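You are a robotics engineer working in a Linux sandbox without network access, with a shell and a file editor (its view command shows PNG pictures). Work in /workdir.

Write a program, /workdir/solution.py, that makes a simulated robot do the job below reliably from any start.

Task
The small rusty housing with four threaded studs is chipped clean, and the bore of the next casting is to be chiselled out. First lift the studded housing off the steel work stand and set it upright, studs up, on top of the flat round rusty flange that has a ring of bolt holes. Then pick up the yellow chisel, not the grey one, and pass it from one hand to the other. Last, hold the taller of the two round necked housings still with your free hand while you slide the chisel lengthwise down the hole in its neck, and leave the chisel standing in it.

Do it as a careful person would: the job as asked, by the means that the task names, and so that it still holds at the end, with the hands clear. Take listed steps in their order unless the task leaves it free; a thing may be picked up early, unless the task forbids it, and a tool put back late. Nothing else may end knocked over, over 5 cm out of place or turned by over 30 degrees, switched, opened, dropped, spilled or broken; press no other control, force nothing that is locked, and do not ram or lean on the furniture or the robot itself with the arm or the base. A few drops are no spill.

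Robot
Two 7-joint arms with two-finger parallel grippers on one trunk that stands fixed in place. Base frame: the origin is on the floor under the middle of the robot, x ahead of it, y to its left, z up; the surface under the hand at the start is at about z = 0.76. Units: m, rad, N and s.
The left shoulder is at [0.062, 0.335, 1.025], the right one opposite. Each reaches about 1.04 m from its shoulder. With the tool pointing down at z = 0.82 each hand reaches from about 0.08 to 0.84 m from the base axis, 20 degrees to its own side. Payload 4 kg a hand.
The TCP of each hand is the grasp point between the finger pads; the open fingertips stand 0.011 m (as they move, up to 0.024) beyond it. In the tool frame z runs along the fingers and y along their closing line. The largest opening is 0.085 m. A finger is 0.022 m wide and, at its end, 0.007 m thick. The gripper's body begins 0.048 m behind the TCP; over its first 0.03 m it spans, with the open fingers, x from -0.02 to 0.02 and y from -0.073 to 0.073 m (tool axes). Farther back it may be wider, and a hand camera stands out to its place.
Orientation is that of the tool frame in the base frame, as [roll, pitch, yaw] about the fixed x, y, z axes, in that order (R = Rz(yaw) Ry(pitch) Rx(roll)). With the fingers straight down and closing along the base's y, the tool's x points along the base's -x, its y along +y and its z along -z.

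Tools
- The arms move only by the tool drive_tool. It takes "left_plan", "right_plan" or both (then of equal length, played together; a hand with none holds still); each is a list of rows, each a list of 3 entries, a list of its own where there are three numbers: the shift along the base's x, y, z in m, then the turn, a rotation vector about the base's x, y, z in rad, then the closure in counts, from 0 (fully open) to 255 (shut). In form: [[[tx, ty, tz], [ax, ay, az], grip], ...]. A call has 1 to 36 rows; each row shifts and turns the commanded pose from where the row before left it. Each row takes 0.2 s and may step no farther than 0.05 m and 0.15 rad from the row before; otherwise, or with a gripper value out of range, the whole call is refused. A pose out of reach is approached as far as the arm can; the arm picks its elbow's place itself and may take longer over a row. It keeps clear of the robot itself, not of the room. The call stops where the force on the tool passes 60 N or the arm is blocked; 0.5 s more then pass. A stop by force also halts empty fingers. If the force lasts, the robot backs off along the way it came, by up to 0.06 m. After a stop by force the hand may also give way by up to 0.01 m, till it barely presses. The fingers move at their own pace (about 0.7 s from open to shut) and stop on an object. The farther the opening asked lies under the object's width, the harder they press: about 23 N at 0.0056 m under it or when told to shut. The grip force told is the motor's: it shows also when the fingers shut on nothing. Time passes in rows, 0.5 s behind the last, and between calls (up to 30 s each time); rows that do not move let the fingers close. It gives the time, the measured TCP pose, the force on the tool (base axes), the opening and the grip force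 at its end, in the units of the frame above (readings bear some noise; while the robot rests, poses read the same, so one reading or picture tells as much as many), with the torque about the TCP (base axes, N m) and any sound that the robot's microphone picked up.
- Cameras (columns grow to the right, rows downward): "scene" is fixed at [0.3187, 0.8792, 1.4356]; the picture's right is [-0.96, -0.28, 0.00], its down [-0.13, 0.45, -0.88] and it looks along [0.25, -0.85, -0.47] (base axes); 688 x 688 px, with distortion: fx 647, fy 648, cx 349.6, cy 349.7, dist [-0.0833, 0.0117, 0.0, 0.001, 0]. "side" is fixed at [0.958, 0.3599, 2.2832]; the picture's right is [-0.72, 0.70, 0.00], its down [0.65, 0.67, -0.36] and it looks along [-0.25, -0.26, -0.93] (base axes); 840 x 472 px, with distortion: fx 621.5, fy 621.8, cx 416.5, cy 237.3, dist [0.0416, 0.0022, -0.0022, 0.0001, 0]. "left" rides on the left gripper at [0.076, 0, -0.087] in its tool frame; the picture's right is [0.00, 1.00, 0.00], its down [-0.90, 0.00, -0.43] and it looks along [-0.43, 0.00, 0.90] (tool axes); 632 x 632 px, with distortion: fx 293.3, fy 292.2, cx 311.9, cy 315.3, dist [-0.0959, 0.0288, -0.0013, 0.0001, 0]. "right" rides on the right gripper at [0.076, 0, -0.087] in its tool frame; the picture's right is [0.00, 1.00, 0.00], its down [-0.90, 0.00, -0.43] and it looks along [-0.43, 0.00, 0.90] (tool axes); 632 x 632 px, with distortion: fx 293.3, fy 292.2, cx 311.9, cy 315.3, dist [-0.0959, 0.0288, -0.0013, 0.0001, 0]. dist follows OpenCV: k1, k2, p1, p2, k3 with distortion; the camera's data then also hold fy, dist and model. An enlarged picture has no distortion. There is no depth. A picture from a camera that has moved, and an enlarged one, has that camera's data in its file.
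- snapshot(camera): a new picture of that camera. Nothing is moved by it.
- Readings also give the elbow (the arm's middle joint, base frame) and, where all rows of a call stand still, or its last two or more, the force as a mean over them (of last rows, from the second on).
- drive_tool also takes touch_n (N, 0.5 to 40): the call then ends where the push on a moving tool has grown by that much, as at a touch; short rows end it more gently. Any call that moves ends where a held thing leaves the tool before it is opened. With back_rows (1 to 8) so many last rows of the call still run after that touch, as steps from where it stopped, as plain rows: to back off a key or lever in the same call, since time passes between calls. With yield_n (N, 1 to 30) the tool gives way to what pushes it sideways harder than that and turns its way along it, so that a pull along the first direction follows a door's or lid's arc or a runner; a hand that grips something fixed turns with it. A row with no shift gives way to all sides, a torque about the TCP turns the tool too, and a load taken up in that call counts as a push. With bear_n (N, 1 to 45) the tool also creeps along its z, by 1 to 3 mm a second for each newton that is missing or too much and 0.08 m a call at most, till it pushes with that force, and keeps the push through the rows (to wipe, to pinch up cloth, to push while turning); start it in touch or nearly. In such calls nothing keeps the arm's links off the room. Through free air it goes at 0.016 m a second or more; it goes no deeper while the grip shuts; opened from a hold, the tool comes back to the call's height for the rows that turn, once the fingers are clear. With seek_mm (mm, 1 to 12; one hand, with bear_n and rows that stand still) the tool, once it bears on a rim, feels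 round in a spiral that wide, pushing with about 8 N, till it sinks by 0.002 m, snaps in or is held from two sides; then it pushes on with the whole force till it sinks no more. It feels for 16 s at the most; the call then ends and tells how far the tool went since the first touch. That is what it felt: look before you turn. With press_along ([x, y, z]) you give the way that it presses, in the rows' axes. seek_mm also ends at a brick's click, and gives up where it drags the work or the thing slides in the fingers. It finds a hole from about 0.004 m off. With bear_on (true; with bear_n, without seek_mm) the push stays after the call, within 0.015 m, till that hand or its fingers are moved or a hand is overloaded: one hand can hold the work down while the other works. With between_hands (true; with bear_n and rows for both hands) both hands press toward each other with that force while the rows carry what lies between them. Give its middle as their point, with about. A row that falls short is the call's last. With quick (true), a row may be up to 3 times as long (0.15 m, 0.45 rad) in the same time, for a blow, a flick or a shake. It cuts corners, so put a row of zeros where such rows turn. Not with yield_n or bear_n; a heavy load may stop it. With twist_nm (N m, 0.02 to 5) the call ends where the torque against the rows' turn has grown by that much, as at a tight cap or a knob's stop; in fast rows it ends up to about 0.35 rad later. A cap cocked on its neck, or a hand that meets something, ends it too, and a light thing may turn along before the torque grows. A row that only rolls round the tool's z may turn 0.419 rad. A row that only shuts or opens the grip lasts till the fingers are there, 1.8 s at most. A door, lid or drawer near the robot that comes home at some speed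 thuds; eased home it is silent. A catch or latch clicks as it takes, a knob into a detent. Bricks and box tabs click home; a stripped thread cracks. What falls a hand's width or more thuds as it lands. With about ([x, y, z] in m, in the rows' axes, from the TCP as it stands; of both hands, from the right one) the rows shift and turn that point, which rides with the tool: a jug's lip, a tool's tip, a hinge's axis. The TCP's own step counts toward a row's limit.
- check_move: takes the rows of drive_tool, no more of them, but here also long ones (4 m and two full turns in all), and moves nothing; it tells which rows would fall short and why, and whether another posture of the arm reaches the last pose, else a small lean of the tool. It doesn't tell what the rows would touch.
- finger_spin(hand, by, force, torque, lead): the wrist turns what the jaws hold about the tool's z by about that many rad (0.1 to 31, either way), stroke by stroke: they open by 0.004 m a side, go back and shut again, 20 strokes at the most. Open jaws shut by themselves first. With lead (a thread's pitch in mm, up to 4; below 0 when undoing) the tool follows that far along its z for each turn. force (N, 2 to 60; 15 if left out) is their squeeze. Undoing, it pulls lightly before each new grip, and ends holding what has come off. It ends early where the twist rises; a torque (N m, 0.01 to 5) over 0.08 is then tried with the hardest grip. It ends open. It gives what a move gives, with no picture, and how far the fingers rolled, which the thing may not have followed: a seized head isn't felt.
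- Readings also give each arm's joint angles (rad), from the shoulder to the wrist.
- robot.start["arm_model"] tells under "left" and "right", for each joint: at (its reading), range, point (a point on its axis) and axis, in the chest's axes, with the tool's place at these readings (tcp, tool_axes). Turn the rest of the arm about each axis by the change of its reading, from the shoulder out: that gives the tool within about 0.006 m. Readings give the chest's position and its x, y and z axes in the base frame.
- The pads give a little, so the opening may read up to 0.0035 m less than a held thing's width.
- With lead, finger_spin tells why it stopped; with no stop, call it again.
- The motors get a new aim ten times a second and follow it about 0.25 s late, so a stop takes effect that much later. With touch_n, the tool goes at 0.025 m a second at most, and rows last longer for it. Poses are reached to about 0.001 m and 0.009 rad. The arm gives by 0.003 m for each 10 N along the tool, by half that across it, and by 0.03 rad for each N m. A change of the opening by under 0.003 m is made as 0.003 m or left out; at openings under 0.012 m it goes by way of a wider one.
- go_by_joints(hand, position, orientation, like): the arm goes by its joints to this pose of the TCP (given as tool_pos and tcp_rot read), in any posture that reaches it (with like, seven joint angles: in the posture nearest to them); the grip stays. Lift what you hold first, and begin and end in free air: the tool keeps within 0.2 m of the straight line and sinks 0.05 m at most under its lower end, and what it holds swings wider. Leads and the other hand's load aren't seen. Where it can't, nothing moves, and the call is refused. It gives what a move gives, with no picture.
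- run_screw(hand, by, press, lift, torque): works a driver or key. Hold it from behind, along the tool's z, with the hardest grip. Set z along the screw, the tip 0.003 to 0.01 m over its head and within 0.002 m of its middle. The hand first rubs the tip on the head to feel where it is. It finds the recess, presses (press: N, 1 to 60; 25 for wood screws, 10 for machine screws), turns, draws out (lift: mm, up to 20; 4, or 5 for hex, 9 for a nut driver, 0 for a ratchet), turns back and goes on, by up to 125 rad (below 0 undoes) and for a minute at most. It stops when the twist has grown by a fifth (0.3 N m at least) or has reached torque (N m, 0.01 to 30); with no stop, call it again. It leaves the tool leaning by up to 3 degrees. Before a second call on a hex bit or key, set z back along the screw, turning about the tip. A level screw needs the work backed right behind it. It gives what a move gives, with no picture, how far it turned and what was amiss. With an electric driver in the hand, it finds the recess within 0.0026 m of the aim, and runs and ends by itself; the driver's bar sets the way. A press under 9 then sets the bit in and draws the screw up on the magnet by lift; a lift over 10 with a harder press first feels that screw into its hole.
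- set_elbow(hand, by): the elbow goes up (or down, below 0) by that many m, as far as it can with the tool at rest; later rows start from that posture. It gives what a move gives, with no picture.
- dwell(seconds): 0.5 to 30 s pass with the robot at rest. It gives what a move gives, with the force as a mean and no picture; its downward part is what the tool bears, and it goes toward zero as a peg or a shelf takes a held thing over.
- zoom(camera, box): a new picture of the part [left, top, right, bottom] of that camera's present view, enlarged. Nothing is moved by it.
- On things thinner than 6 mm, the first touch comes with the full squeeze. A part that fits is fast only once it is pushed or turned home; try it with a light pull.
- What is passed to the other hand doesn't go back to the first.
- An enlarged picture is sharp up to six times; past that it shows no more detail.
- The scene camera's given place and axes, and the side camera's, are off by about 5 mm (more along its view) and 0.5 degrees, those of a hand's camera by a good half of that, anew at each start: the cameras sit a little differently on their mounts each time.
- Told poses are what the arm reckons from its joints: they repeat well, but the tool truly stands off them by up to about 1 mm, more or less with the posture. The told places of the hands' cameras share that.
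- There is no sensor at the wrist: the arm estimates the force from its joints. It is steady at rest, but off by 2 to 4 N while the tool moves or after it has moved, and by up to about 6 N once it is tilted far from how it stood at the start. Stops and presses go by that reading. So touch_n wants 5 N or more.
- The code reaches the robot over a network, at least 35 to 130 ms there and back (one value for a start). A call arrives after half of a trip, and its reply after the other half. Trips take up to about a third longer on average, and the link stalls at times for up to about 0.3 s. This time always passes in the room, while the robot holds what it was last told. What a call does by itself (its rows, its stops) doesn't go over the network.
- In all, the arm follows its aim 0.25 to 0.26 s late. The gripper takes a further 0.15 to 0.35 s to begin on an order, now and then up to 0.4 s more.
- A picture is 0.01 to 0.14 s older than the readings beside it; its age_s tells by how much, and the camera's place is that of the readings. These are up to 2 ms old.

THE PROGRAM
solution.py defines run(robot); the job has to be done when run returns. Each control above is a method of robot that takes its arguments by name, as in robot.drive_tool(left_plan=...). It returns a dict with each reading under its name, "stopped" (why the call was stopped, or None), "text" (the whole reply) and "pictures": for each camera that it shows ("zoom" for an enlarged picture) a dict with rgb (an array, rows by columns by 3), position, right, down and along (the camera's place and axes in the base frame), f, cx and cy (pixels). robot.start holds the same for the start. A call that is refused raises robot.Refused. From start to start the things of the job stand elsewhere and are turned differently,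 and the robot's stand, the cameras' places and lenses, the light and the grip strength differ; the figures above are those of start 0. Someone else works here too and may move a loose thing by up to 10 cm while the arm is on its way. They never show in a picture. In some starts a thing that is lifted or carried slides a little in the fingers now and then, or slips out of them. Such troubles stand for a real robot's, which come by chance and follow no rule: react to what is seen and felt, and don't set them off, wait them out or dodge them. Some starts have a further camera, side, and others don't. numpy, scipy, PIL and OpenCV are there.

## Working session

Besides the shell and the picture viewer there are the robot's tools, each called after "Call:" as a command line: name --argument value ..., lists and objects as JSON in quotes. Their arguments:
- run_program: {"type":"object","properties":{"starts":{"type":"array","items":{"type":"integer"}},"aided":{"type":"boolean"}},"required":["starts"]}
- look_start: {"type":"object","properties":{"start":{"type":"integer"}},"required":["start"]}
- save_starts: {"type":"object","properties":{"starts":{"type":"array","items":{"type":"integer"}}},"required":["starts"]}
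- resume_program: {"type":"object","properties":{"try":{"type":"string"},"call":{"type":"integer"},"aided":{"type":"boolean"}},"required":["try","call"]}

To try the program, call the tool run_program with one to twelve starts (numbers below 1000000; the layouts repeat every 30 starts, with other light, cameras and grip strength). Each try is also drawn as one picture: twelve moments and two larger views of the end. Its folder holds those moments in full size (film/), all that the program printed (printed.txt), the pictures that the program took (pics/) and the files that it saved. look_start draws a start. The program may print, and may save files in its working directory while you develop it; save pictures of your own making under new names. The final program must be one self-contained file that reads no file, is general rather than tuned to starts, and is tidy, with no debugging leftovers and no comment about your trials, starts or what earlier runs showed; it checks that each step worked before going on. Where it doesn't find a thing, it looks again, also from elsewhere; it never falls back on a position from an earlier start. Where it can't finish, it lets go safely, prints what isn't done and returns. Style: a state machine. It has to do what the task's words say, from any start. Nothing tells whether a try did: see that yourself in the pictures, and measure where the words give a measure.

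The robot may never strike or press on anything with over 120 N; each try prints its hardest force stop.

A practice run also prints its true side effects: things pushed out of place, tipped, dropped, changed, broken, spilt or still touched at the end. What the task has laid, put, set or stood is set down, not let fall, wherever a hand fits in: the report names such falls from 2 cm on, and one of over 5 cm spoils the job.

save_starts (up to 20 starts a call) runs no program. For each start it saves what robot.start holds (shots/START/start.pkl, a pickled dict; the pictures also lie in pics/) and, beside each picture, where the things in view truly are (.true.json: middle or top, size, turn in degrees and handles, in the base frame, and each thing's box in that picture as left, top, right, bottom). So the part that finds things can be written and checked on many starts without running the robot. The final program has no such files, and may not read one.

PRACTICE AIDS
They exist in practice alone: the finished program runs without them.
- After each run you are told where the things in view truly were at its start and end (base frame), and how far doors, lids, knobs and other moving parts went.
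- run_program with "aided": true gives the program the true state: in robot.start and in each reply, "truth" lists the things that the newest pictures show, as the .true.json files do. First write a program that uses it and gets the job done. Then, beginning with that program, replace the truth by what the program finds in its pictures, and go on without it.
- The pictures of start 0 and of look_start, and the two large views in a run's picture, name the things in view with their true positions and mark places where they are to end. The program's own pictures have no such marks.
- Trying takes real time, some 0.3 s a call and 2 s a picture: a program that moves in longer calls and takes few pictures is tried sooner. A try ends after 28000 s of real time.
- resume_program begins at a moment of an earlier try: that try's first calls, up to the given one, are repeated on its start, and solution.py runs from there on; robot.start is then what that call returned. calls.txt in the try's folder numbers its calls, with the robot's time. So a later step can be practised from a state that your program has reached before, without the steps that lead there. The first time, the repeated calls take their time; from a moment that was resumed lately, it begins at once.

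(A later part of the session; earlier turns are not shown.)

View /workdir/view/a.png

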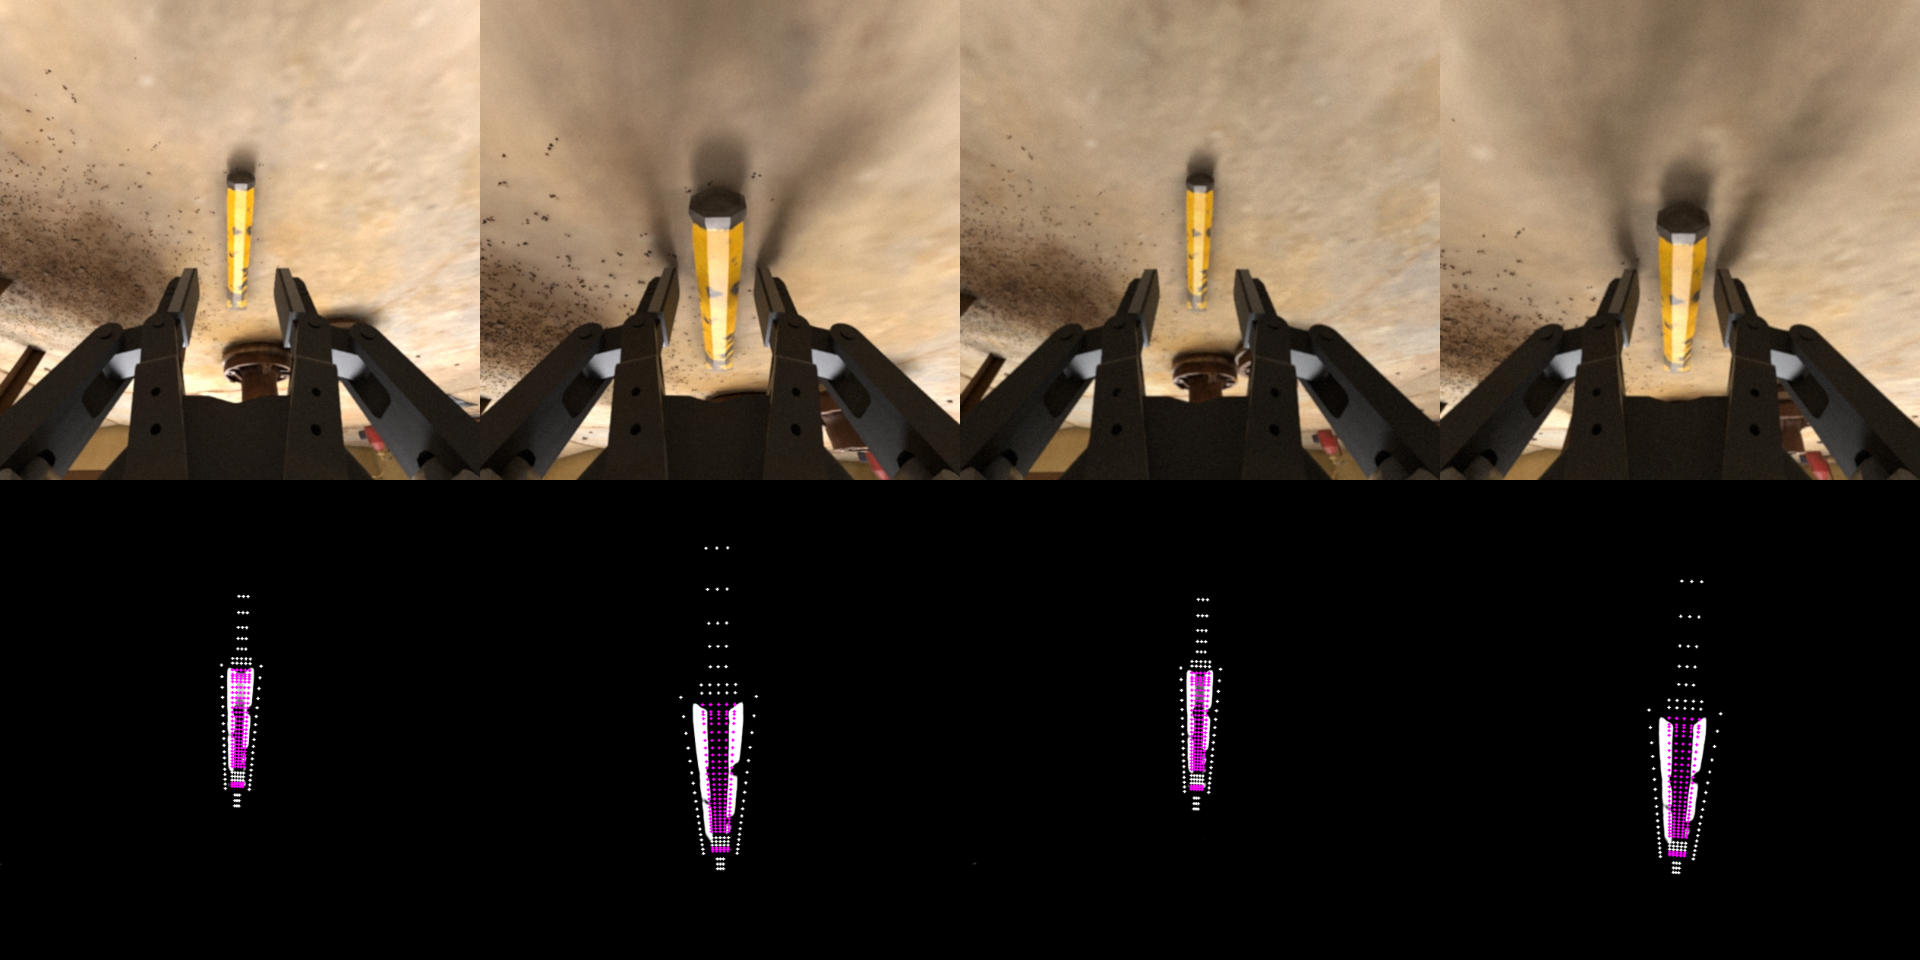

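```bash
cd /workdir && ls && cat build.sh && cat src/a_geometry.py src/b_vision.py
```

```text
build.sh
dev
final.py
lg
pics
runs
shots
solution.py
src
start0
view
#!/bin/sh
cd /workdir
cat src/a_geometry.py src/b_vision.py src/c_things.py src/d_robot.py src/e_job.py > final.py
if [ "$1" = final ]; then cp final.py solution.py; else cat final.py dev/probe.py $1 > solution.py; fi
python3 -c "import ast;ast.parse(open('/workdir/solution.py').read())" && wc -l solution.py
"""Set the studded housing on the flange, pass the yellow chisel from hand to hand and
stand it in the bore of the taller necked housing while the free hand holds that still.

The things are found by fitting outline and colour models to the pictures of the hands' cameras.
The job is a state machine (class Job). When all goes well it runs

    survey > grip_housing > lift_housing > set_housing > check_housing
           > grip_chisel > raise_chisel > inspect_chisel > pass_chisel
           > hold_casting > insert_chisel > let_go > check_chisel

and its other states look again for a thing that has moved or slipped, and take it up anew.
"""
from collections import Counter, namedtuple

import cv2
import numpy as np
from scipy.spatial.transform import Rotation

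rad = np.radians
X, Y, UP = np.eye(3)
TABLE = 0.76
WORK_LOW, WORK_HIGH = np.array([0.26, -0.65, TABLE]), np.array([1.05, 0.65, TABLE])
ROLLING_ROOM = 0.3              # a dropped chisel may end up this far to the left of the work

# The gripper, in its tool frame.
FULL_OPENING = 0.085
WRIST_BACK = 0.31
CAMERA_AT = np.array([0.076, 0.0, -0.087])
CAMERA_DIP = 0.444

# The sizes of the things.
RING_RADIUS, RING_BORE, RING_THICKNESS = 0.0515, 0.0285, 0.007
HOUSING_HEIGHT = 0.0535         # from its foot to the face that carries the studs
FLANGE_RADIUS, FLANGE_BORE, FLANGE_HEIGHT = 0.071, 0.035, 0.030
NECK_RADIUS, NECK_BORE, CASTING_RADIUS, CASTING_FOOT = 0.0305, 0.020, 0.068, 0.040
CHISEL_LENGTH, CHISEL_WIDTH = 0.196, 0.022
STAND_HALF, STAND_HEIGHT = 0.139, 0.195


# ---------------------------------------------------------------- geometry

def unit(v):
    v = np.asarray(v, float)
    return v / np.linalg.norm(v)


def length(v):
    return float(np.linalg.norm(v))


def wrap(angle):
    return (angle + np.pi) % (2 * np.pi) - np.pi


def azimuth(v):
    return float(np.arctan2(v[1], v[0]))


def heading(az):
    return np.array([np.cos(az), np.sin(az), 0.0])


def at_height(point, z):
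    return np.array([point[0], point[1], z])


def angle_between(a, b):
    return float(np.arccos(np.clip(unit(a) @ unit(b), -1, 1)))


def turn(rotation_vector):
    return Rotation.from_rotvec(rotation_vector).as_matrix()


def turn_between(before, after):
    return Rotation.from_matrix(after @ before.T).as_rotvec()


def turn_onto(a, b):
    """The shortest turn that takes direction a to direction b."""
    return turn(unit(np.cross(a, b) + 1e-12) * angle_between(a, b))


def axes(z, y):
    """The frame with this z axis whose y axis lies nearest to y."""
    z = unit(z)
    y = unit(y - z * (y @ z))
    return np.column_stack([np.cross(y, z), y, z])


def aim(az, dip, roll=0.0):
    """The tool pointing towards az and dip under the level; without roll its camera is on top."""
    return turn(UP * az) @ turn(Y * dip) @ axes(X, -Y) @ turn(UP * roll)


def view_pose(eye, target, az):
    """The tool pose that puts its camera at eye, looking at target, with the picture's top towards az."""
    R = axes(np.subtract(target, eye), heading(az - np.pi / 2)) @ turn(Y * CAMERA_DIP)
    return eye - R @ CAMERA_AT, R


def grid(*ranges):
    return np.stack(np.meshgrid(*ranges, indexing="ij"), -1).reshape(-1, len(ranges))


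def fingertip(opening):
    """How far the fingertips stand beyond the TCP."""
    return 0.024 - 0.013 * (opening / FULL_OPENING) ** 3


# ---------------------------------------------------------------- pictures

EDGE, YELLOW, RUST, GREY, DARK, SEEN = range(6)


def gripper_hulls(p, R, opening):
    """Convex parts, as corner points, that together cover a gripper."""
    def slab(half_x, y0, y1, z):
        return grid([-half_x, half_x], [y0, y1], [z])

    half = opening / 2
    tip = fingertip(opening) + 0.002
    parts = [np.vstack([slab(0.021, -0.04, 0.04, -0.052), slab(0.04, -0.04, 0.04, -0.082)])]
    for side in (-1, 1):
        pad = slab(0.012, side * (half - 0.001), side * (half + 0.011), tip - 0.036)
        parts.append(np.vstack([pad, pad + 0.036 * UP]))
        parts.append(np.vstack([slab(0.016, side * (half - 0.001), side * (half + 0.02), tip - 0.044),
                                slab(0.021, side * 0.004, side * 0.075, -0.075), pad]))
    return [p + part @ R.T for part in parts]


class View:
    """A picture freed of distortion, as maps of edges and colours; the grippers are blanked out."""

    def __init__(self, picture, hulls=()):
        self.eye = np.array(picture["position"], float)
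        self.axes = np.array([picture["right"], picture["down"], picture["along"]], float)
        self.f = float(picture["f"])
        self.middle = np.array([picture["cx"], picture["cy"]], np.float32)
        rgb = np.ascontiguousarray(picture["rgb"])
        if picture.get("dist") is not None:
            ideal = np.array([[self.f, 0, self.middle[0]], [0, self.f, self.middle[1]], [0, 0, 1]])
            real = ideal.copy()
            real[1, 1] = picture.get("fy", self.f)
            rgb = cv2.undistort(rgb, real, np.array(picture["dist"], float), None, ideal)
        clear = np.ones(rgb.shape[:2], np.uint8)
        for hull in hulls:
            seen = (hull - self.eye) @ self.axes.T
            if seen[:, 2].min() > 0.005:
                cv2.fillConvexPoly(clear, cv2.convexHull(self.pixels(seen).astype(np.int32)), 0)
        sharp = cv2.GaussianBlur(self.measure(rgb) * clear[..., None], (0, 0), 0.5)
        self.pyramid = [sharp, cv2.GaussianBlur(sharp, (0, 0), 0.87)]
        for _ in range(5):
            self.pyramid.append(cv2.GaussianBlur(cv2.pyrDown(self.pyramid[-1]), (0, 0), 0.6))

    @staticmethod
    def measure(rgb):
        """Per pixel: the edge direction as a doubled angle, and how yellow, rusty, grey and dark it is."""
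        def ramp(value, low, high):
            return np.clip((value - low) / (high - low), 0, 1)

        colour = cv2.GaussianBlur(rgb.astype(np.float32), (0, 0), 0.9)
        du, dv = (cv2.Sobel(np.sqrt(colour + 10), -1, *order, scale=1 / 8) for order in ((1, 0), (0, 1)))
        uu, vv, uv = (du * du).mean(-1), (dv * dv).mean(-1), (du * dv).mean(-1)
        strength = uu + vv + 0.06
        red, green, blue = cv2.split(colour)
        top = colour.max(-1)
        yellow = ramp((green - blue) / (top + 5), 0.34, 0.44)
        rust = ramp((red - green) / (top + 10), 0.14, 0.26) * (1 - yellow)
        grey = ramp((top - colour.min(-1)) / (top + 10), 0.40, 0.22)
        dark = ramp(top / np.percentile(top, 90), 0.45, 0.20)
        return np.dstack([(vv - uu) / strength, -2 * uv / strength, yellow, rust, grey, dark, np.ones_like(top)])

    def pixels(self, seen):
        return seen[..., :2] / np.maximum(seen[..., 2:], 1e-3) * self.f + self.middle

    def level(self, blur, near):
        """The level of the pyramid that is smeared by about blur metres for a thing at near."""
        return int(np.clip(round(np.log2(self.f * blur / length(near - self.eye))) + 1, 0, len(self.pyramid) - 1))

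    def read(self, level, seen):
        """The values of the maps at a two-dimensional array of points given in the camera's axes."""
        where = np.clip(self.pixels(seen) / 2 ** max(level - 1, 0), -9, 9999).astype(np.float32)
        return cv2.remap(self.pyramid[level], where, None, cv2.INTER_LINEAR)

    def colour(self, channel, points, blur):
        """How much of a colour lies at each point, and whether this view shows the point at all."""
        parts = np.array_split((points - self.eye) @ self.axes.T, len(points) // 30000 + 1)
        return np.array([np.concatenate([self.read(level, part[None])[0, :, kind + 1] for part in parts])
                         for level, kind in ((self.level(blur, points.mean(0)), channel), (0, SEEN))])


# ---------------------------------------------------------------- models

Found = namedtuple("Found", "at R score")


class Model:
    """Samples on a thing's outline and faces, each with the edge or colour expected there.

    A sample has a place, the direction of its edge, a sideways offset as seen from the camera
    (the outline of a rod), a facing (it is hidden when that points away) and a weight.
    """

    def __init__(self, *groups):
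        table = np.vstack(groups).astype(np.float32)
        self.place, self.along, self.facing = table[:, 0:3], table[:, 3:6], table[:, 6:9]
        self.offset = table[:, 9]
        self.weight = table[:, 10:]

    def score(self, view, at, R, blur):
        """How well each of many poses agrees with the view."""
        level = view.level(blur, at.mean(0))
        total = []
        for first in range(0, len(at), 500):
            frame = (view.axes @ R[first:first + 500]).transpose(0, 2, 1).astype(np.float32)
            shift = ((at[first:first + 500] - view.eye) @ view.axes.T).astype(np.float32)
            seen, along = self.place @ frame + shift[:, None], self.along @ frame
            side = np.cross(along, seen)
            values = view.read(level, seen + side * (self.offset / np.sqrt((side * side).sum(-1) + 1e-12))[..., None])
            du, dv = side[..., 1], -side[..., 0]
            alignment = values[..., 0] * (du * du - dv * dv) + values[..., 1] * 2 * du * dv
            values[..., 1] = alignment / (du * du + dv * dv + 1e-12)
            shown = ((self.facing @ frame) * seen).sum(-1) <= 0
            total.append(((values[..., 1:] * self.weight).sum(-1) * shown).sum(-1))
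        return np.concatenate(total)


def samples(place, along, facing, offset, channel, weight, par=0.0):
    """Rows for a Model. A sample that is in sight counts against it when it reads less than par."""
    weights = weight / len(place) * (np.eye(6)[channel] - par * np.eye(6)[SEEN])
    columns = [place, along, facing, np.reshape(offset, (-1, 1)), weights]
    return np.hstack([np.broadcast_to(c, (len(place), np.shape(c)[-1])) for c in columns])


def circle(radius, z, channel, weight, count=24, facing=0):
    out = np.array([heading(a) for a in np.arange(count) * 2 * np.pi / count])
    return samples(out * radius + z * UP, np.cross(UP, out), out * facing, 0.0, channel, weight)


def rod(heights, offsets, channel, weight, middle=(0, 0), par=0.0):
    table = grid([middle[0]], [middle[1]], heights, offsets)
    return samples(table[:, :3], UP, np.zeros(3), table[:, 3], channel, weight, par)


def edge(start, end, weight, count=10):
    places = np.linspace(start, end, count + 2)[1:-1]
    return samples(places, unit(np.subtract(end, start)), np.zeros(3), 0.0, EDGE, weight)


def agreement(model, views, at, R, blur):
    return sum(model.score(view, at, R, blur) for view in views)


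def refine(model, views, at, R, freedom, blurs):
    """Climb to the best pose nearby. The rows of freedom are the likely steps, as shift and turn.

    The score that comes back is the mean over the two views that agree best.
    """
    random = np.random.default_rng(0)
    count = len(freedom)
    mean, spread = np.zeros(count), np.eye(count)
    for blur in blurs:
        spread = spread + np.eye(count) * (0.5 * blur / blurs[0]) ** 2
        for _ in range(4):
            trials = random.multivariate_normal(mean, spread, 50 * count)
            steps = trials @ freedom
            scores = agreement(model, views, at + steps[:, :3], turn(steps[:, 3:]) @ R, blur)
            best = trials[np.argsort(-scores)[:6 * count]]
            spread = 0.3 * spread + 0.7 * (best - mean).T @ (best - mean) / len(best)
            mean = best.mean(0)
    step = mean @ freedom
    at, R = at + step[:3], turn(step[3:]) @ R
    scores = sorted(float(model.score(view, at[None], R[None], blurs[-1])[0]) for view in views)
    return Found(at, R, float(np.mean(scores[-2:])))


def freedom(shifts, shift, turns=(), angle=0.0):
    none = np.zeros(3)
    return np.array([np.r_[shift * v, none] for v in shifts] + [np.r_[none, angle * v] for v in turns])
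```

```bash
cd /workdir && cat src/c_things.py src/d_robot.py
```

```text
# The studded housing, from the middle of its upper face; x points through a window between two ribs.
STUDS = [0.040 * heading(rad(a))[:2] for a in (45, 135, 225, 315)]
RING = Model(circle(RING_RADIUS, 0, EDGE, 1.0), circle(RING_BORE, 0, EDGE, 0.7, 16),
             circle(0.012, 0, DARK, 0.2, 4), circle(0.04, 0, DARK, -0.2, 8))
HOUSING = Model(
    circle(RING_RADIUS, 0, EDGE, 1.0, 48), circle(RING_BORE, 0, EDGE, 0.6, 32),
    circle(RING_RADIUS, -RING_THICKNESS, EDGE, 0.6, 32, facing=1),
    circle(0.054, RING_THICKNESS - HOUSING_HEIGHT, EDGE, 0.5, 32, facing=1),
    circle(0.054, -HOUSING_HEIGHT, EDGE, 0.5, 32, facing=1),
    *[rod(np.linspace(0.005, 0.02, 5), [-0.0036, 0.0036], EDGE, 0.2, stud) for stud in STUDS],
    *[rod(np.linspace(0.006, 0.021, 5), [0], GREY, 0.2, stud) for stud in STUDS])

# The flange, from the middle of its upper face.
FLANGE = Model(
    circle(FLANGE_RADIUS, 0, EDGE, 1.0, 40), circle(FLANGE_BORE, 0, EDGE, 0.8),
    circle(FLANGE_RADIUS, -FLANGE_HEIGHT, EDGE, 0.5, facing=1),
    circle(0.043, 0, RUST, 0.3, 12), circle(0.065, 0, RUST, 0.3, 12), circle(0.015, 0, RUST, -0.5, 8),
    circle(0.043, 0, DARK, -0.3, 12), circle(0.09, -FLANGE_HEIGHT, RUST, -0.3, 12))

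# What stays in sight of the flange when the housing stands on it.
FLANGE_RIM = Model(
    circle(FLANGE_RADIUS, 0, EDGE, 1.0, 40), circle(FLANGE_RADIUS, -FLANGE_HEIGHT, EDGE, 1.0, facing=1),
    circle(0.065, 0, RUST, 0.5, 12, facing=1), circle(0.085, -FLANGE_HEIGHT, RUST, -1.0, 12, facing=1))

# A necked housing, from the middle of the mouth of its bore.
MOUTH = Model(
    circle(NECK_BORE, 0, EDGE, 1.0), circle(NECK_RADIUS, 0, EDGE, 0.6),
    circle(0.013, 0, DARK, 0.8, 8), circle(0.022, 0, GREY, 0.4, 12), circle(0.025, 0, DARK, -0.8, 12),
    circle(0.04, -0.04, RUST, 0.4, 8))

# The chisel, from its middle; z points to the cutting edge, and the paint is worn off most of the blade.
ACROSS, CORE, OUTLINE = [-0.007, -0.0035, 0, 0.0035, 0.007], [-0.003, 0, 0.003], [-0.0115, 0.0115]
CHISEL = Model(
    rod(np.linspace(-0.086, 0.042, 24), ACROSS, YELLOW, 3.6, par=0.3),
    rod([-0.086, -0.082, -0.078], ACROSS, YELLOW, 0.6, par=0.3),
    rod([0.054, 0.062, 0.07], ACROSS, YELLOW, -0.6),
    rod([0.076, 0.08, 0.084], ACROSS, YELLOW, 0.9, par=0.1),
    rod([-0.092, -0.096], ACROSS, YELLOW, -0.5),
    rod([-0.092, -0.096], ACROSS, GREY, 0.3),
    rod([-0.14, -0.13, -0.12, -0.112, -0.104, 0.105, 0.12, 0.135], CORE, YELLOW, -3.5),
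    rod(np.linspace(-0.09, 0.09, 18), [-0.016, 0.016], YELLOW, -2.0),
    rod(np.linspace(-0.096, 0.04, 20), OUTLINE, EDGE, 0.8, par=0.2),
    rod([-0.135, -0.125, -0.115, -0.105], OUTLINE, EDGE, -0.5),
    rod([-0.1, -0.091, -0.089], ACROSS, EDGE, -0.7))


def stand_edges(out):
    """The edges of one side of the work stand, from the middle of its top."""
    middle, half = out * STAND_HALF, np.cross(UP, out) * STAND_HALF
    inside = np.linspace(0.9 * middle - 0.9 * half, 0.9 * middle + 0.9 * half, 6)
    return [edge(middle - half, middle + half, 0.5, 14),
            edge(middle + half - 0.03 * UP, middle + half - STAND_HEIGHT * UP, 0.15, 6),
            samples(inside, UP, np.zeros(3), 0.0, RUST, 0.1, 0.5)]


STAND = Model(*[part for out in (X, Y, -X, -Y) for part in stand_edges(out)])


def pad_edges(side):
    """The edges of a fully open finger pad that its own camera sees, in the tool frame."""
    face, inner, outer = side * 0.043, side * 0.0457, side * 0.051
    top, bottom, root, tip = 0.0093, -0.0106, -0.026, 0.011
    return [edge([top, inner, root], [top, inner, tip], 1.0), edge([top, outer, root], [top, outer, tip], 0.8),
            edge([top, inner, root], [top, outer, root], 0.5, 5), edge([top, face, tip], [top, outer, tip], 0.5, 5),
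            edge([bottom, face, root], [bottom, face, tip], 1.0), edge([top, face, tip], [bottom, face, tip], 0.6)]


PADS = Model(*pad_edges(-1), *pad_edges(1))


# ---------------------------------------------------------------- finding the things

def lattice(low, high, step):
    return grid(*[np.arange(a, b + step / 2, step) for a, b in zip(low, high)])


def away_from(places, others):
    for other in others:
        places = places[np.linalg.norm((places - other)[:, :2], axis=1) > 0.1]
    return places


def coloured(views, places, channel, blur, least, seen_by=1):
    """Those places that enough views show, and show in this colour."""
    amount, shown = sum(view.colour(channel, places, blur) for view in views)
    return places[(shown > seen_by - 0.5) & (amount > least * shown)]


def candidates(model, views, places, turns, blur, count, apart):
    """The best few poses among all places in all turns, at least apart from each other."""
    at, R = np.repeat(places, len(turns), axis=0), np.tile(turns, (len(places), 1, 1))
    scores = agreement(model, views, at, R, blur) if len(at) else np.zeros(0)
    picked = []
    while len(at) and len(picked) < count:
        best = scores.argmax()
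        picked.append((at[best], R[best]))
        far = np.linalg.norm(at - at[best], axis=1) > apart
        at, R, scores = at[far], R[far], scores[far]
    return picked


def best_of(finds, least):
    best = max(finds, key=lambda found: found.score, default=None)
    return best if best and best.score >= least else None


def leanings(*rings):
    """Upright, and count ways of leaning by each angle."""
    return np.array([np.eye(3)] + [turn(heading(2 * np.pi * k / count) * angle)
                                   for angle, count in rings for k in range(count)])


def mount_error(picture, p, R):
    """How far a hand's camera sits off its told place, in the tool frame: the open pads show it."""
    views = [View(picture)]
    (at, _), = candidates(PADS, views, p + lattice([-0.009] * 3, [0.009] * 3, 0.001), R[None], 0.0005, 1, 1)
    pads = refine(PADS, views, at, R, freedom((X, Y, UP), 0.001), (0.0005, 0.0002))
    return (p - pads.at) @ R if pads.score > 4 else np.zeros(3)


def fit_housing(views, at, R):
    """The whole pose of the studded housing, given its upper ring roughly."""
    ring = refine(RING, views, at, R, freedom((X, Y, UP), 0.008, (X, Y), 0.2), (0.004, 0.002))
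    turns = ring.R @ turn(np.outer(rad(np.arange(0, 90, 3)), UP))
    (at, R), = candidates(HOUSING, views, ring.at[None], turns, 0.002, 1, 1)
    return refine(HOUSING, views, at, R, freedom((X, Y, UP), 0.003, (X, Y, UP), 0.06), (0.002, 0.001, 0.0005))


def find_housing(views, low, high, tries, least, others=()):
    """The studded housing, studs up, with its upper face in a box."""
    places = coloured(views, away_from(lattice(low, high, 0.01), others), RUST, 0.015, 0.35, 2)
    starts = candidates(RING, views, places, leanings((0.45, 8)), 0.004, tries, 0.025)
    fits = [fit_housing(views, at, R) for at, R in starts]
    return best_of([fit for fit in fits if length(fit.at - np.clip(fit.at, low, high)) < 0.015
                    and angle_between(fit.R[:, 2], UP) < rad(35)], least)


def find_raised_housing(views):
    return find_housing(views, WORK_LOW + (STAND_HEIGHT + 0.03) * UP, WORK_HIGH + (STAND_HEIGHT + 0.17) * UP, 8, 1.6)


def find_fallen_housing(views, others):
    low, high = WORK_LOW + HOUSING_HEIGHT * UP, WORK_HIGH + (HOUSING_HEIGHT + FLANGE_HEIGHT) * UP
    return find_housing(views, low, high, 10, 1.2, others)


def find_stand(views, near):
    middle = at_height(near, TABLE + STAND_HEIGHT)
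    places = middle + lattice([-0.14, -0.14, 0], [0.14, 0.14, 0], 0.01)
    starts = candidates(STAND, views, places, turn(np.outer(rad(np.arange(0, 90, 4)), UP)), 0.006, 3, 0.03)
    loose = freedom((X, Y), 0.008, (UP,), 0.04)
    return best_of([refine(STAND, views, at, R, loose, (0.004, 0.002)) for at, R in starts], 0.5)


def find_flange(views, low, high, least, others=(), model=FLANGE):
    top = TABLE + FLANGE_HEIGHT
    places = away_from(lattice(at_height(low, top), at_height(high, top), 0.008), others)
    starts = candidates(model, views, coloured(views, places, RUST, 0.04, 0.15), leanings(), 0.005, 3, 0.03)
    loose = freedom((X, Y), 0.006)
    return best_of([refine(model, views, at, R, loose, (0.004, 0.002, 0.001)) for at, R in starts], least)


def find_mouths(views, low, high, least):
    """The mouths of necked housings in a box, the clearest first."""
    places = coloured(views, lattice(low, high, 0.008), DARK, 0.008, 0.25, min(2, len(views)))
    loose = freedom((X, Y, UP) if high[2] > low[2] else (X, Y), 0.005)
    finds = [refine(MOUTH, views, at, R, loose, (0.003, 0.0015, 0.0008))
             for at, R in candidates(MOUTH, views, places, leanings(), 0.004, 6, 0.05)]
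    mouths = []
    for found in sorted(finds, key=lambda found: -found.score):
        if found.score > least and all(length((found.at - other.at)[:2]) > 0.1 for other in mouths):
            mouths.append(found)
    return mouths


def fit_chisel(views, at, R, shifts, turns):
    """The chisel near a pose: first its line, then where along it and which way round it lies."""
    at, R, _ = refine(CHISEL, views, at, R, freedom(shifts, 0.008, turns, 0.1), (0.005, 0.0025))
    places = at + np.outer(np.arange(-0.1, 0.1, 0.002), R[:, 2])
    finds = []
    for way in (R, R @ turn(X * np.pi)):
        (start, _), = candidates(CHISEL, views, places, way[None], 0.0015, 1, 1)
        finds.append(refine(CHISEL, views, start, way, freedom(shifts, 0.002, turns, 0.02), (0.0015, 0.001)))
    return best_of(finds, -np.inf)


def rod_starts(views, places, directions, seen_by):
    places = coloured(views, places, YELLOW, 0.012, 0.15, seen_by)
    return candidates(CHISEL, views, places, np.array([turn_onto(UP, d) for d in directions]), 0.006, 2, 0.05)


def chisel_points(chisel):
    return chisel.at + np.outer(np.linspace(-0.5, 0.5, 15) * CHISEL_LENGTH, chisel.R[:, 2])


def chisel_gap(chisel, blocks):
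    return min(block.distance(chisel_points(chisel)).min() for block in blocks) - CHISEL_WIDTH / 2


def find_flat_chisel(views):
    lying = UP * CHISEL_WIDTH / 2
    level = [heading(a) for a in rad(np.arange(0, 360, 12))]
    starts = rod_starts(views, lattice(WORK_LOW + lying, WORK_HIGH + ROLLING_ROOM * Y + lying, 0.01), level, 1)
    return best_of([fit_chisel(views, at, R, (X, Y), (UP,)) for at, R in starts], 1.6)


def find_propped_chisel(views, blocks):
    """The chisel at any slope, resting on one of the blocks."""
    places = lattice(WORK_LOW + UP * CHISEL_WIDTH / 2, WORK_HIGH + 0.11 * UP, 0.012)
    places = places[np.min([block.distance(places) for block in blocks], axis=0) < 0.1]
    sloping = [turn(UP * az) @ turn(Y * slope) @ X
               for az, slope in rad(grid(np.arange(0, 360, 15), np.arange(-80, 81, 20)))]
    fits = [fit_chisel(views, at, R, (X, Y, UP), R.T[:2]) for at, R in rod_starts(views, places, sloping, 2)]
    return best_of([fit for fit in fits
                    if chisel_gap(fit, blocks) < 0.015 and chisel_points(fit)[:, 2].min() > TABLE - 0.003], 1.8)


def find_standing_chisel(views, mouths):
    """The chisel standing edge down in one of the bores."""
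    loose, finds = freedom((X, Y), 0.005, (X, Y), 0.08), []
    for mouth in mouths:
        middle = at_height(mouth.at, TABLE + CHISEL_LENGTH / 2)
        found = refine(CHISEL, views, middle, turn(X * np.pi), loose, (0.004, 0.002, 0.001))
        if length((found.at - mouth.at)[:2]) < NECK_RADIUS and angle_between(found.R[:, 2], -UP) < rad(25):
            finds.append(found)
    return best_of(finds, 0.6)


def find_loose_chisel(views, blocks):
    """The chisel wherever it has come to rest; it counts as lying flat unless the views clearly say otherwise."""
    flat, propped = find_flat_chisel(views), find_propped_chisel(views, blocks)
    if not (flat and propped):
        return flat or propped
    at, R = np.array([flat.at, propped.at]), np.array([flat.R, propped.R])
    flat_fit, propped_fit = agreement(CHISEL, views, at, R, 0.001)
    return propped if propped_fit > 1.1 * flat_fit else flat


def refind_chisel(views, known):
    """The chisel at the height and slope that it had, wherever it has gone within a hand's length."""
    places = known.at + lattice([-0.13, -0.13, 0], [0.13, 0.13, 0], 0.008)
    directions = turn(np.outer(rad(np.arange(0, 360, 10)), UP)) @ known.R[:, 2]
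    return best_of([fit_chisel(views, at, R, (X, Y), (UP,)) for at, R in rod_starts(views, places, directions, 1)], 1.5)


def find_held_chisel(views, grip, frame, either_way):
    """The chisel running through the point grip, leaning about the y axis of frame and slid along its length."""
    ways = (0.0, np.pi)[:1 + either_way]
    lean, slide, way = grid(rad(np.arange(-60, 61, 3)), np.arange(-0.1, 0.101, 0.004), ways).T
    leaning = frame @ turn(np.outer(lean, Y))
    at, R = grip + slide[:, None] * leaning[:, :, 2], leaning @ turn(np.outer(way, Y))
    scores, loose = agreement(CHISEL, views, at, R, 0.003), freedom(frame.T[::2], 0.003, frame.T[1:2], 0.03)
    starts = [np.where(way == each, scores, -np.inf).argmax() for each in ways]
    return best_of([refine(CHISEL, views, at[start], R[start], loose, (0.002, 0.001)) for start in starts], 0.5)


def chisel_still_there(views, known):
    """Half hidden between the fingers, the chisel counts as unmoved unless it clearly fits better elsewhere."""
    now = refine(CHISEL, views, known.at, known.R, freedom((X, Y), 0.001, (UP,), 0.01), (0.0015, 0.001))
    best = refind_chisel(views, known)
    now = best if best and now.score < 0.6 * best.score else now
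    shift = (now.at - known.at) @ known.R
    return (now.score > 0.7 and length(shift[:2]) < 0.008 and abs(shift[2]) < 0.025
            and angle_between(now.R[:, 2], known.R[:, 2]) < rad(10))


# ---------------------------------------------------------------- what stands in the way

class Block(namedtuple("Block", "at az half_length half_width rounding low high")):
    """An upright prism with rounded corners: a cylinder, a slab or a lying rod."""

    def distance(self, points):
        local = np.abs((points - self.at) @ turn(UP * self.az))[..., :2]
        beside = np.linalg.norm(np.maximum(local - [self.half_length, self.half_width], 0), axis=-1) - self.rounding
        over = np.maximum(points[..., 2] - self.high, self.low - points[..., 2])
        return np.where((beside > 0) & (over > 0), np.hypot(beside, over), np.maximum(beside, over))


def cylinder(at, radius, high):
    return Block(at, 0.0, 0.0, 0.0, radius, TABLE, high)


def lying_rod(chisel):
    return Block(chisel.at, azimuth(chisel.R[:, 2]), CHISEL_LENGTH / 2, 0.0, 0.014, TABLE, TABLE + CHISEL_WIDTH)


TABLE_TOP = Block(np.zeros(3), 0.0, 2.0, 2.0, 0.0, 0.0, TABLE)


def gripper_balls(p, R, opening):
    """Balls that fill the hand and its wrist, as rows of x, y, z and radius."""
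    half, tip = opening / 2, fingertip(opening)
    balls = [(0, 0, -0.075, 0.028), (0.08, 0, -0.095, 0.028), (-0.033, 0, -0.095, 0.026)]
    balls += [(0, 0, z, 0.046) for z in np.linspace(-0.12, -WRIST_BACK, 5)]
    for side in (-1, 1):
        balls += [(x, side * (half + 0.004), tip - 0.005, 0.005) for x in (-0.007, 0.007)]
        balls += [(0, side * (half + 0.008), tip - 0.022, 0.01), (0, side * (half + 0.014), tip - 0.05, 0.016),
                  (0, side * (0.045 + 0.28 * half), -0.065, 0.018), (0.055, side * 0.025, -0.14, 0.025)]
    balls = np.array(balls)
    return np.column_stack([p + balls[:, :3] @ R.T, balls[:, 3]])


def clearance(blocks, balls, shifts):
    """The least gap between the balls and the blocks, for each of an array of shifts."""
    points = shifts[..., None, :] + balls[:, :3]
    return np.min([(block.distance(points) - balls[:, 3]).min(-1) for block in blocks], axis=0)


def hand_clearance(blocks, p, R, opening, way_in):
    """The least gap between the hand and the blocks, while it comes way_in along its z to the pose."""
    return clearance(blocks, gripper_balls(p, R, opening), -np.outer(np.linspace(0, way_in, 4), R[:, 2])).min()


# ---------------------------------------------------------------- the arms

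SWIVEL, ELBOW = 2, 3            # among an arm's seven joints


class Setback(Exception):
    """A step went wrong."""


class Refusal(Setback):
    """The robot would not make a move."""


class Chain:
    """An arm's kinematics, for choosing the posture in which it goes to a pose."""

    def __init__(self, start, side):
        model = start["arm_model"][side]
        base, chest = np.array(start["chest position"]), np.array(start["chest axes"]).T
        self.zero = np.array(model["at"])
        self.low, self.high = np.array(model["range"]).T
        self.points = np.array(model["point"]) @ chest.T + base
        self.axes = np.array([unit(chest @ axis) for axis in model["axis"]])
        self.tcp, self.tool = chest @ model["tcp"] + base, chest @ np.array(model["tool_axes"]).T
        self.shoulder = at_height(self.points[0], self.points[1, 2])

    def forward(self, joints):
        """The tool's pose and its Jacobian."""
        R, shift, points, spins = np.eye(3), np.zeros(3), [], []
        for point, axis, step in zip(self.points, self.axes, turn(self.axes * (joints - self.zero)[:, None])):
            points.append(R @ point + shift)
            spins.append(R @ axis)
            R, shift = R @ step, shift + R @ (point - step @ point)
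        p = R @ self.tcp + shift
        return p, R @ self.tool, np.hstack([np.cross(spins, p - np.array(points)), 0.3 * np.array(spins)]).T

    def solve(self, p, R, joints):
        """Joint angles for a pose, near to the given ones and with the same swivel of the elbow."""
        joints = np.array(joints, float)
        for _ in range(80):
            here, tool, jacobian = self.forward(joints)
            jacobian[:, SWIVEL] = 0
            miss = np.r_[p - here, 0.3 * turn_between(tool, R)]
            change = np.linalg.solve(jacobian.T @ jacobian + 3e-4 * np.eye(7), jacobian.T @ miss)
            joints += change / max(1, np.abs(change).max() / 0.3)
            joints[ELBOW] = np.clip(joints[ELBOW], 0.2, self.high[ELBOW])
        return joints

    def posture(self, p, R, swivel):
        """Joint angles for a pose, with the elbow on top or swung aside by swivel, and the wrist unwound."""
        pan = np.sign(self.axes[0, 2]) * azimuth(p - WRIST_BACK * R[:, 2] - self.shoulder)
        joints = self.solve(p, R, [pan, 0.6, swivel, 1.4, 0.0, 1.0, 0.0])
        flipped = joints * [1, 1, 1, 1, 1, -1, 1] + np.pi * np.array([0, 0, 0, 0, 1, 0, 1])
        best = min(wrap(joints), wrap(flipped), key=lambda q: 6 * (q[4] - swivel) ** 2 + q[6] ** 2)
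        return np.clip(best, self.low, self.high)

    def can_take(self, p, R):
        return length(self.forward(self.posture(p, R, 0.0))[0] - p) < 0.003


class Rig:
    """The link to the robot, with its latest readings. It notices when a hand has lost its load."""

    def __init__(self, robot):
        self.robot, self.readings = robot, dict(robot.start)
        self.lost_at = None
        self.arms = [Arm(self, side) for side in ("left", "right")]

    def call(self, control, **arguments):
        try:
            reply = getattr(self.robot, control)(**arguments)
        except self.robot.Refused as refusal:
            raise Refusal(f"{control} was refused: {refusal}") from refusal
        self.readings.update(reply)
        for arm in self.arms:
            if arm.load and not arm.load.fits(arm.opening):
                name, arm.load, self.lost_at = arm.load.name, None, arm.p
                raise Setback(f"the {name} slipped out of the {arm.side} hand")
        return reply


class Load(namedtuple("Load", "name at R")):
    """What a hand holds, and its pose in the tool frame."""

    def fits(self, opening):
        least, most = {"housing": (0.005, 0.02), "chisel": (0.016, 0.029)}[self.name]
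        return least < opening < most


class Arm:
    def __init__(self, rig, side):
        self.rig, self.side = rig, side
        self.chain = Chain(rig.readings, side)
        self.shoulder = self.chain.shoulder
        self.closure, self.load = 0, None
        self.lens = rig.readings["pictures"][side]
        self.camera_error = mount_error(self.lens, self.p, self.R)

    @property
    def p(self):
        return np.array(self.rig.readings[f"{self.side}_tool_pos"])

    @property
    def R(self):
        return Rotation.from_euler("xyz", self.rig.readings[f"{self.side}_tcp_rot"]).as_matrix()

    @property
    def opening(self):
        return self.rig.readings[f"{self.side}_gripper_width"]

    @property
    def joints(self):
        return np.array(self.rig.readings[f"{self.side}_joint angles"])

    def bearing(self, point):
        return azimuth(point - self.shoulder)

    def stretch(self, p, R):
        return length(p - WRIST_BACK * R[:, 2] - self.shoulder)

    def reaches(self, p, R):
        return 0.29 < self.stretch(p, R) < 0.72

    def has_room(self, p, R):
        """Whether the hand can back away from a pose without the elbow having to swing aside."""
        return self.stretch(p - 0.065 * R[:, 2], R) > 0.325

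    def within_reach(self, p, R):
        """The place p, shifted towards the shoulder or away from it as far as the arm needs."""
        shifts = np.outer(sorted(np.arange(-0.4, 0.2, 0.01), key=abs), heading(self.bearing(p - WRIST_BACK * R[:, 2])))
        return next((q for q in p + shifts if 0.3 < self.stretch(q, R) < 0.7), p)

    def drive(self, rows, **limits):
        for first in range(0, len(rows), 36):
            stopped = self.rig.call("drive_tool", **{f"{self.side}_plan": rows[first:first + 36]}, **limits)["stopped"]
            if stopped:
                return stopped
        return None

    def rows_to(self, p, R, step, spin):
        shift, twist = p - self.p, turn_between(self.R, self.R if R is None else R)
        count = max(1, int(np.ceil(max(length(shift) / step, length(twist) / spin))))
        return [[(shift / count).tolist(), (twist / count).tolist(), self.closure]] * count

    def move(self, p, R=None, step=0.04, spin=0.12):
        """Go straight to a pose through free air."""
        stopped = self.drive(self.rows_to(p, R, step, spin))
        if stopped:
            raise Setback(f"the {self.side} arm {stopped}")
        if length(self.p - p) > 0.003:
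            self.rig.call("dwell", seconds=0.6)

    def swing_to(self, p):
        """Go straight to a place, turning with the arm so that the wrist need not."""
        self.move(p, turn(UP * wrap(self.bearing(p) - self.bearing(self.p))) @ self.R, step=0.03)

    def feel(self, p, R=None, step=0.005, touch=8):
        """Go slowly towards a pose till the hand touches something; tells how far it stayed short."""
        self.drive(self.rows_to(p, R, step, 0.03), touch_n=touch)
        return length(self.p - p)

    def go_by_joints(self, p, R, like):
        stopped = self.rig.call("go_by_joints", hand=self.side, position=p.tolist(), like=like.tolist(),
                                orientation=Rotation.from_matrix(R).as_euler("xyz").tolist())["stopped"]
        if stopped:
            raise Setback(f"the {self.side} arm {stopped}")

    def jump(self, p, R, swivel=0.0):
        """Go to a pose in a posture chosen afresh; if need be by way of a plain one, or straight."""
        posture = self.chain.posture(p, R, swivel)
        try:
            return self.go_by_joints(p, R, posture)
        except Refusal:
            halfway = at_height((self.p + p) / 2, max(self.p[2], p[2]))
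            plain = aim(self.bearing(halfway), rad(65))
        try:
            self.go_by_joints(halfway, plain, self.chain.posture(halfway, plain, 0.0))
            self.go_by_joints(p, R, posture)
        except Refusal:
            self.move(p, R)
            if length(self.p - p) > 0.02 or length(turn_between(self.R, R)) > 0.1:
                raise

    def raise_elbow(self):
        """Swing the elbow back on top, in hops so short that the tool hardly leaves its pose."""
        p, R, joints = self.p, self.R, self.joints
        hops = int(abs(joints[SWIVEL]) / 0.45)
        for swivel in np.linspace(joints[SWIVEL], 0.0, hops + 1)[1:]:
            joints[SWIVEL] = swivel
            joints = self.chain.solve(p, R, joints)
            self.go_by_joints(p, R, np.clip(joints, self.chain.low, self.chain.high))

    def rise(self, height):
        if self.p[2] < height - 0.01:
            self.move(self.within_reach(at_height(self.p, height), self.R))

    def back_off(self, distance):
        self.move(self.p - distance * self.R[:, 2], step=0.02)

    def set_fingers(self, opening):
        self.load = None
        self.closure = int(round(255 * (1 - opening / FULL_OPENING)))
        self.drive([[[0, 0, 0], [0, 0, 0], self.closure]])

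    def grasp(self, name, thing, offset=0.0):
        """Shut the fingers on a thing, which they centre between them; tells whether they have it."""
        self.set_fingers(0.0)
        load = Load(name, (thing.at - self.p) @ self.R * [1, 0, 1] + offset * Y, self.R.T @ thing.R)
        self.load = load if load.fits(self.opening) else None
        return self.load is not None

    def held(self):
        """The pose of the load."""
        return self.p + self.R @ self.load.at, self.R @ self.load.R

    def note_load(self, seen):
        self.load = Load(self.load.name, (seen.at - self.p) @ self.R, self.R.T @ seen.R)

    def look(self, field=None):
        """A view from the hand's camera; with field (half width over distance), its enlarged middle."""
        if field:
            half, u, v = self.lens["f"] * field, self.lens["cx"], self.lens["cy"]
            box = [int(u - half), int(v - half), int(u + half), int(v + half)]
            picture = self.rig.call("zoom", camera=self.side, box=box)["pictures"]["zoom"]
        else:
            picture = self.rig.call("snapshot", camera=self.side)["pictures"][self.side]
        picture = dict(picture, position=picture["position"] + self.R @ self.camera_error)
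        return View(picture, [hull for arm in self.rig.arms for hull in gripper_hulls(arm.p, arm.R, arm.opening)])

    def look_from(self, eye, target, radius=None):
        """Take the camera to eye, or as near as the arm gets with ease, and look at target."""
        eye, az = np.clip(eye, [0.3, -0.42, TABLE], [1.0, 0.55, 1.4]), self.bearing(target)
        outward = heading(self.bearing(eye))
        out = (eye - self.shoulder) @ outward
        for distance in np.arange(max(out, 0.4), 0.39, -0.02):
            place = eye + (distance - out) * outward
            p, R = view_pose(place, target, az)
            if self.stretch(p, R) < 0.7:
                break
        self.jump(p, R)
        return self.look(radius and radius / length(target - place))
```

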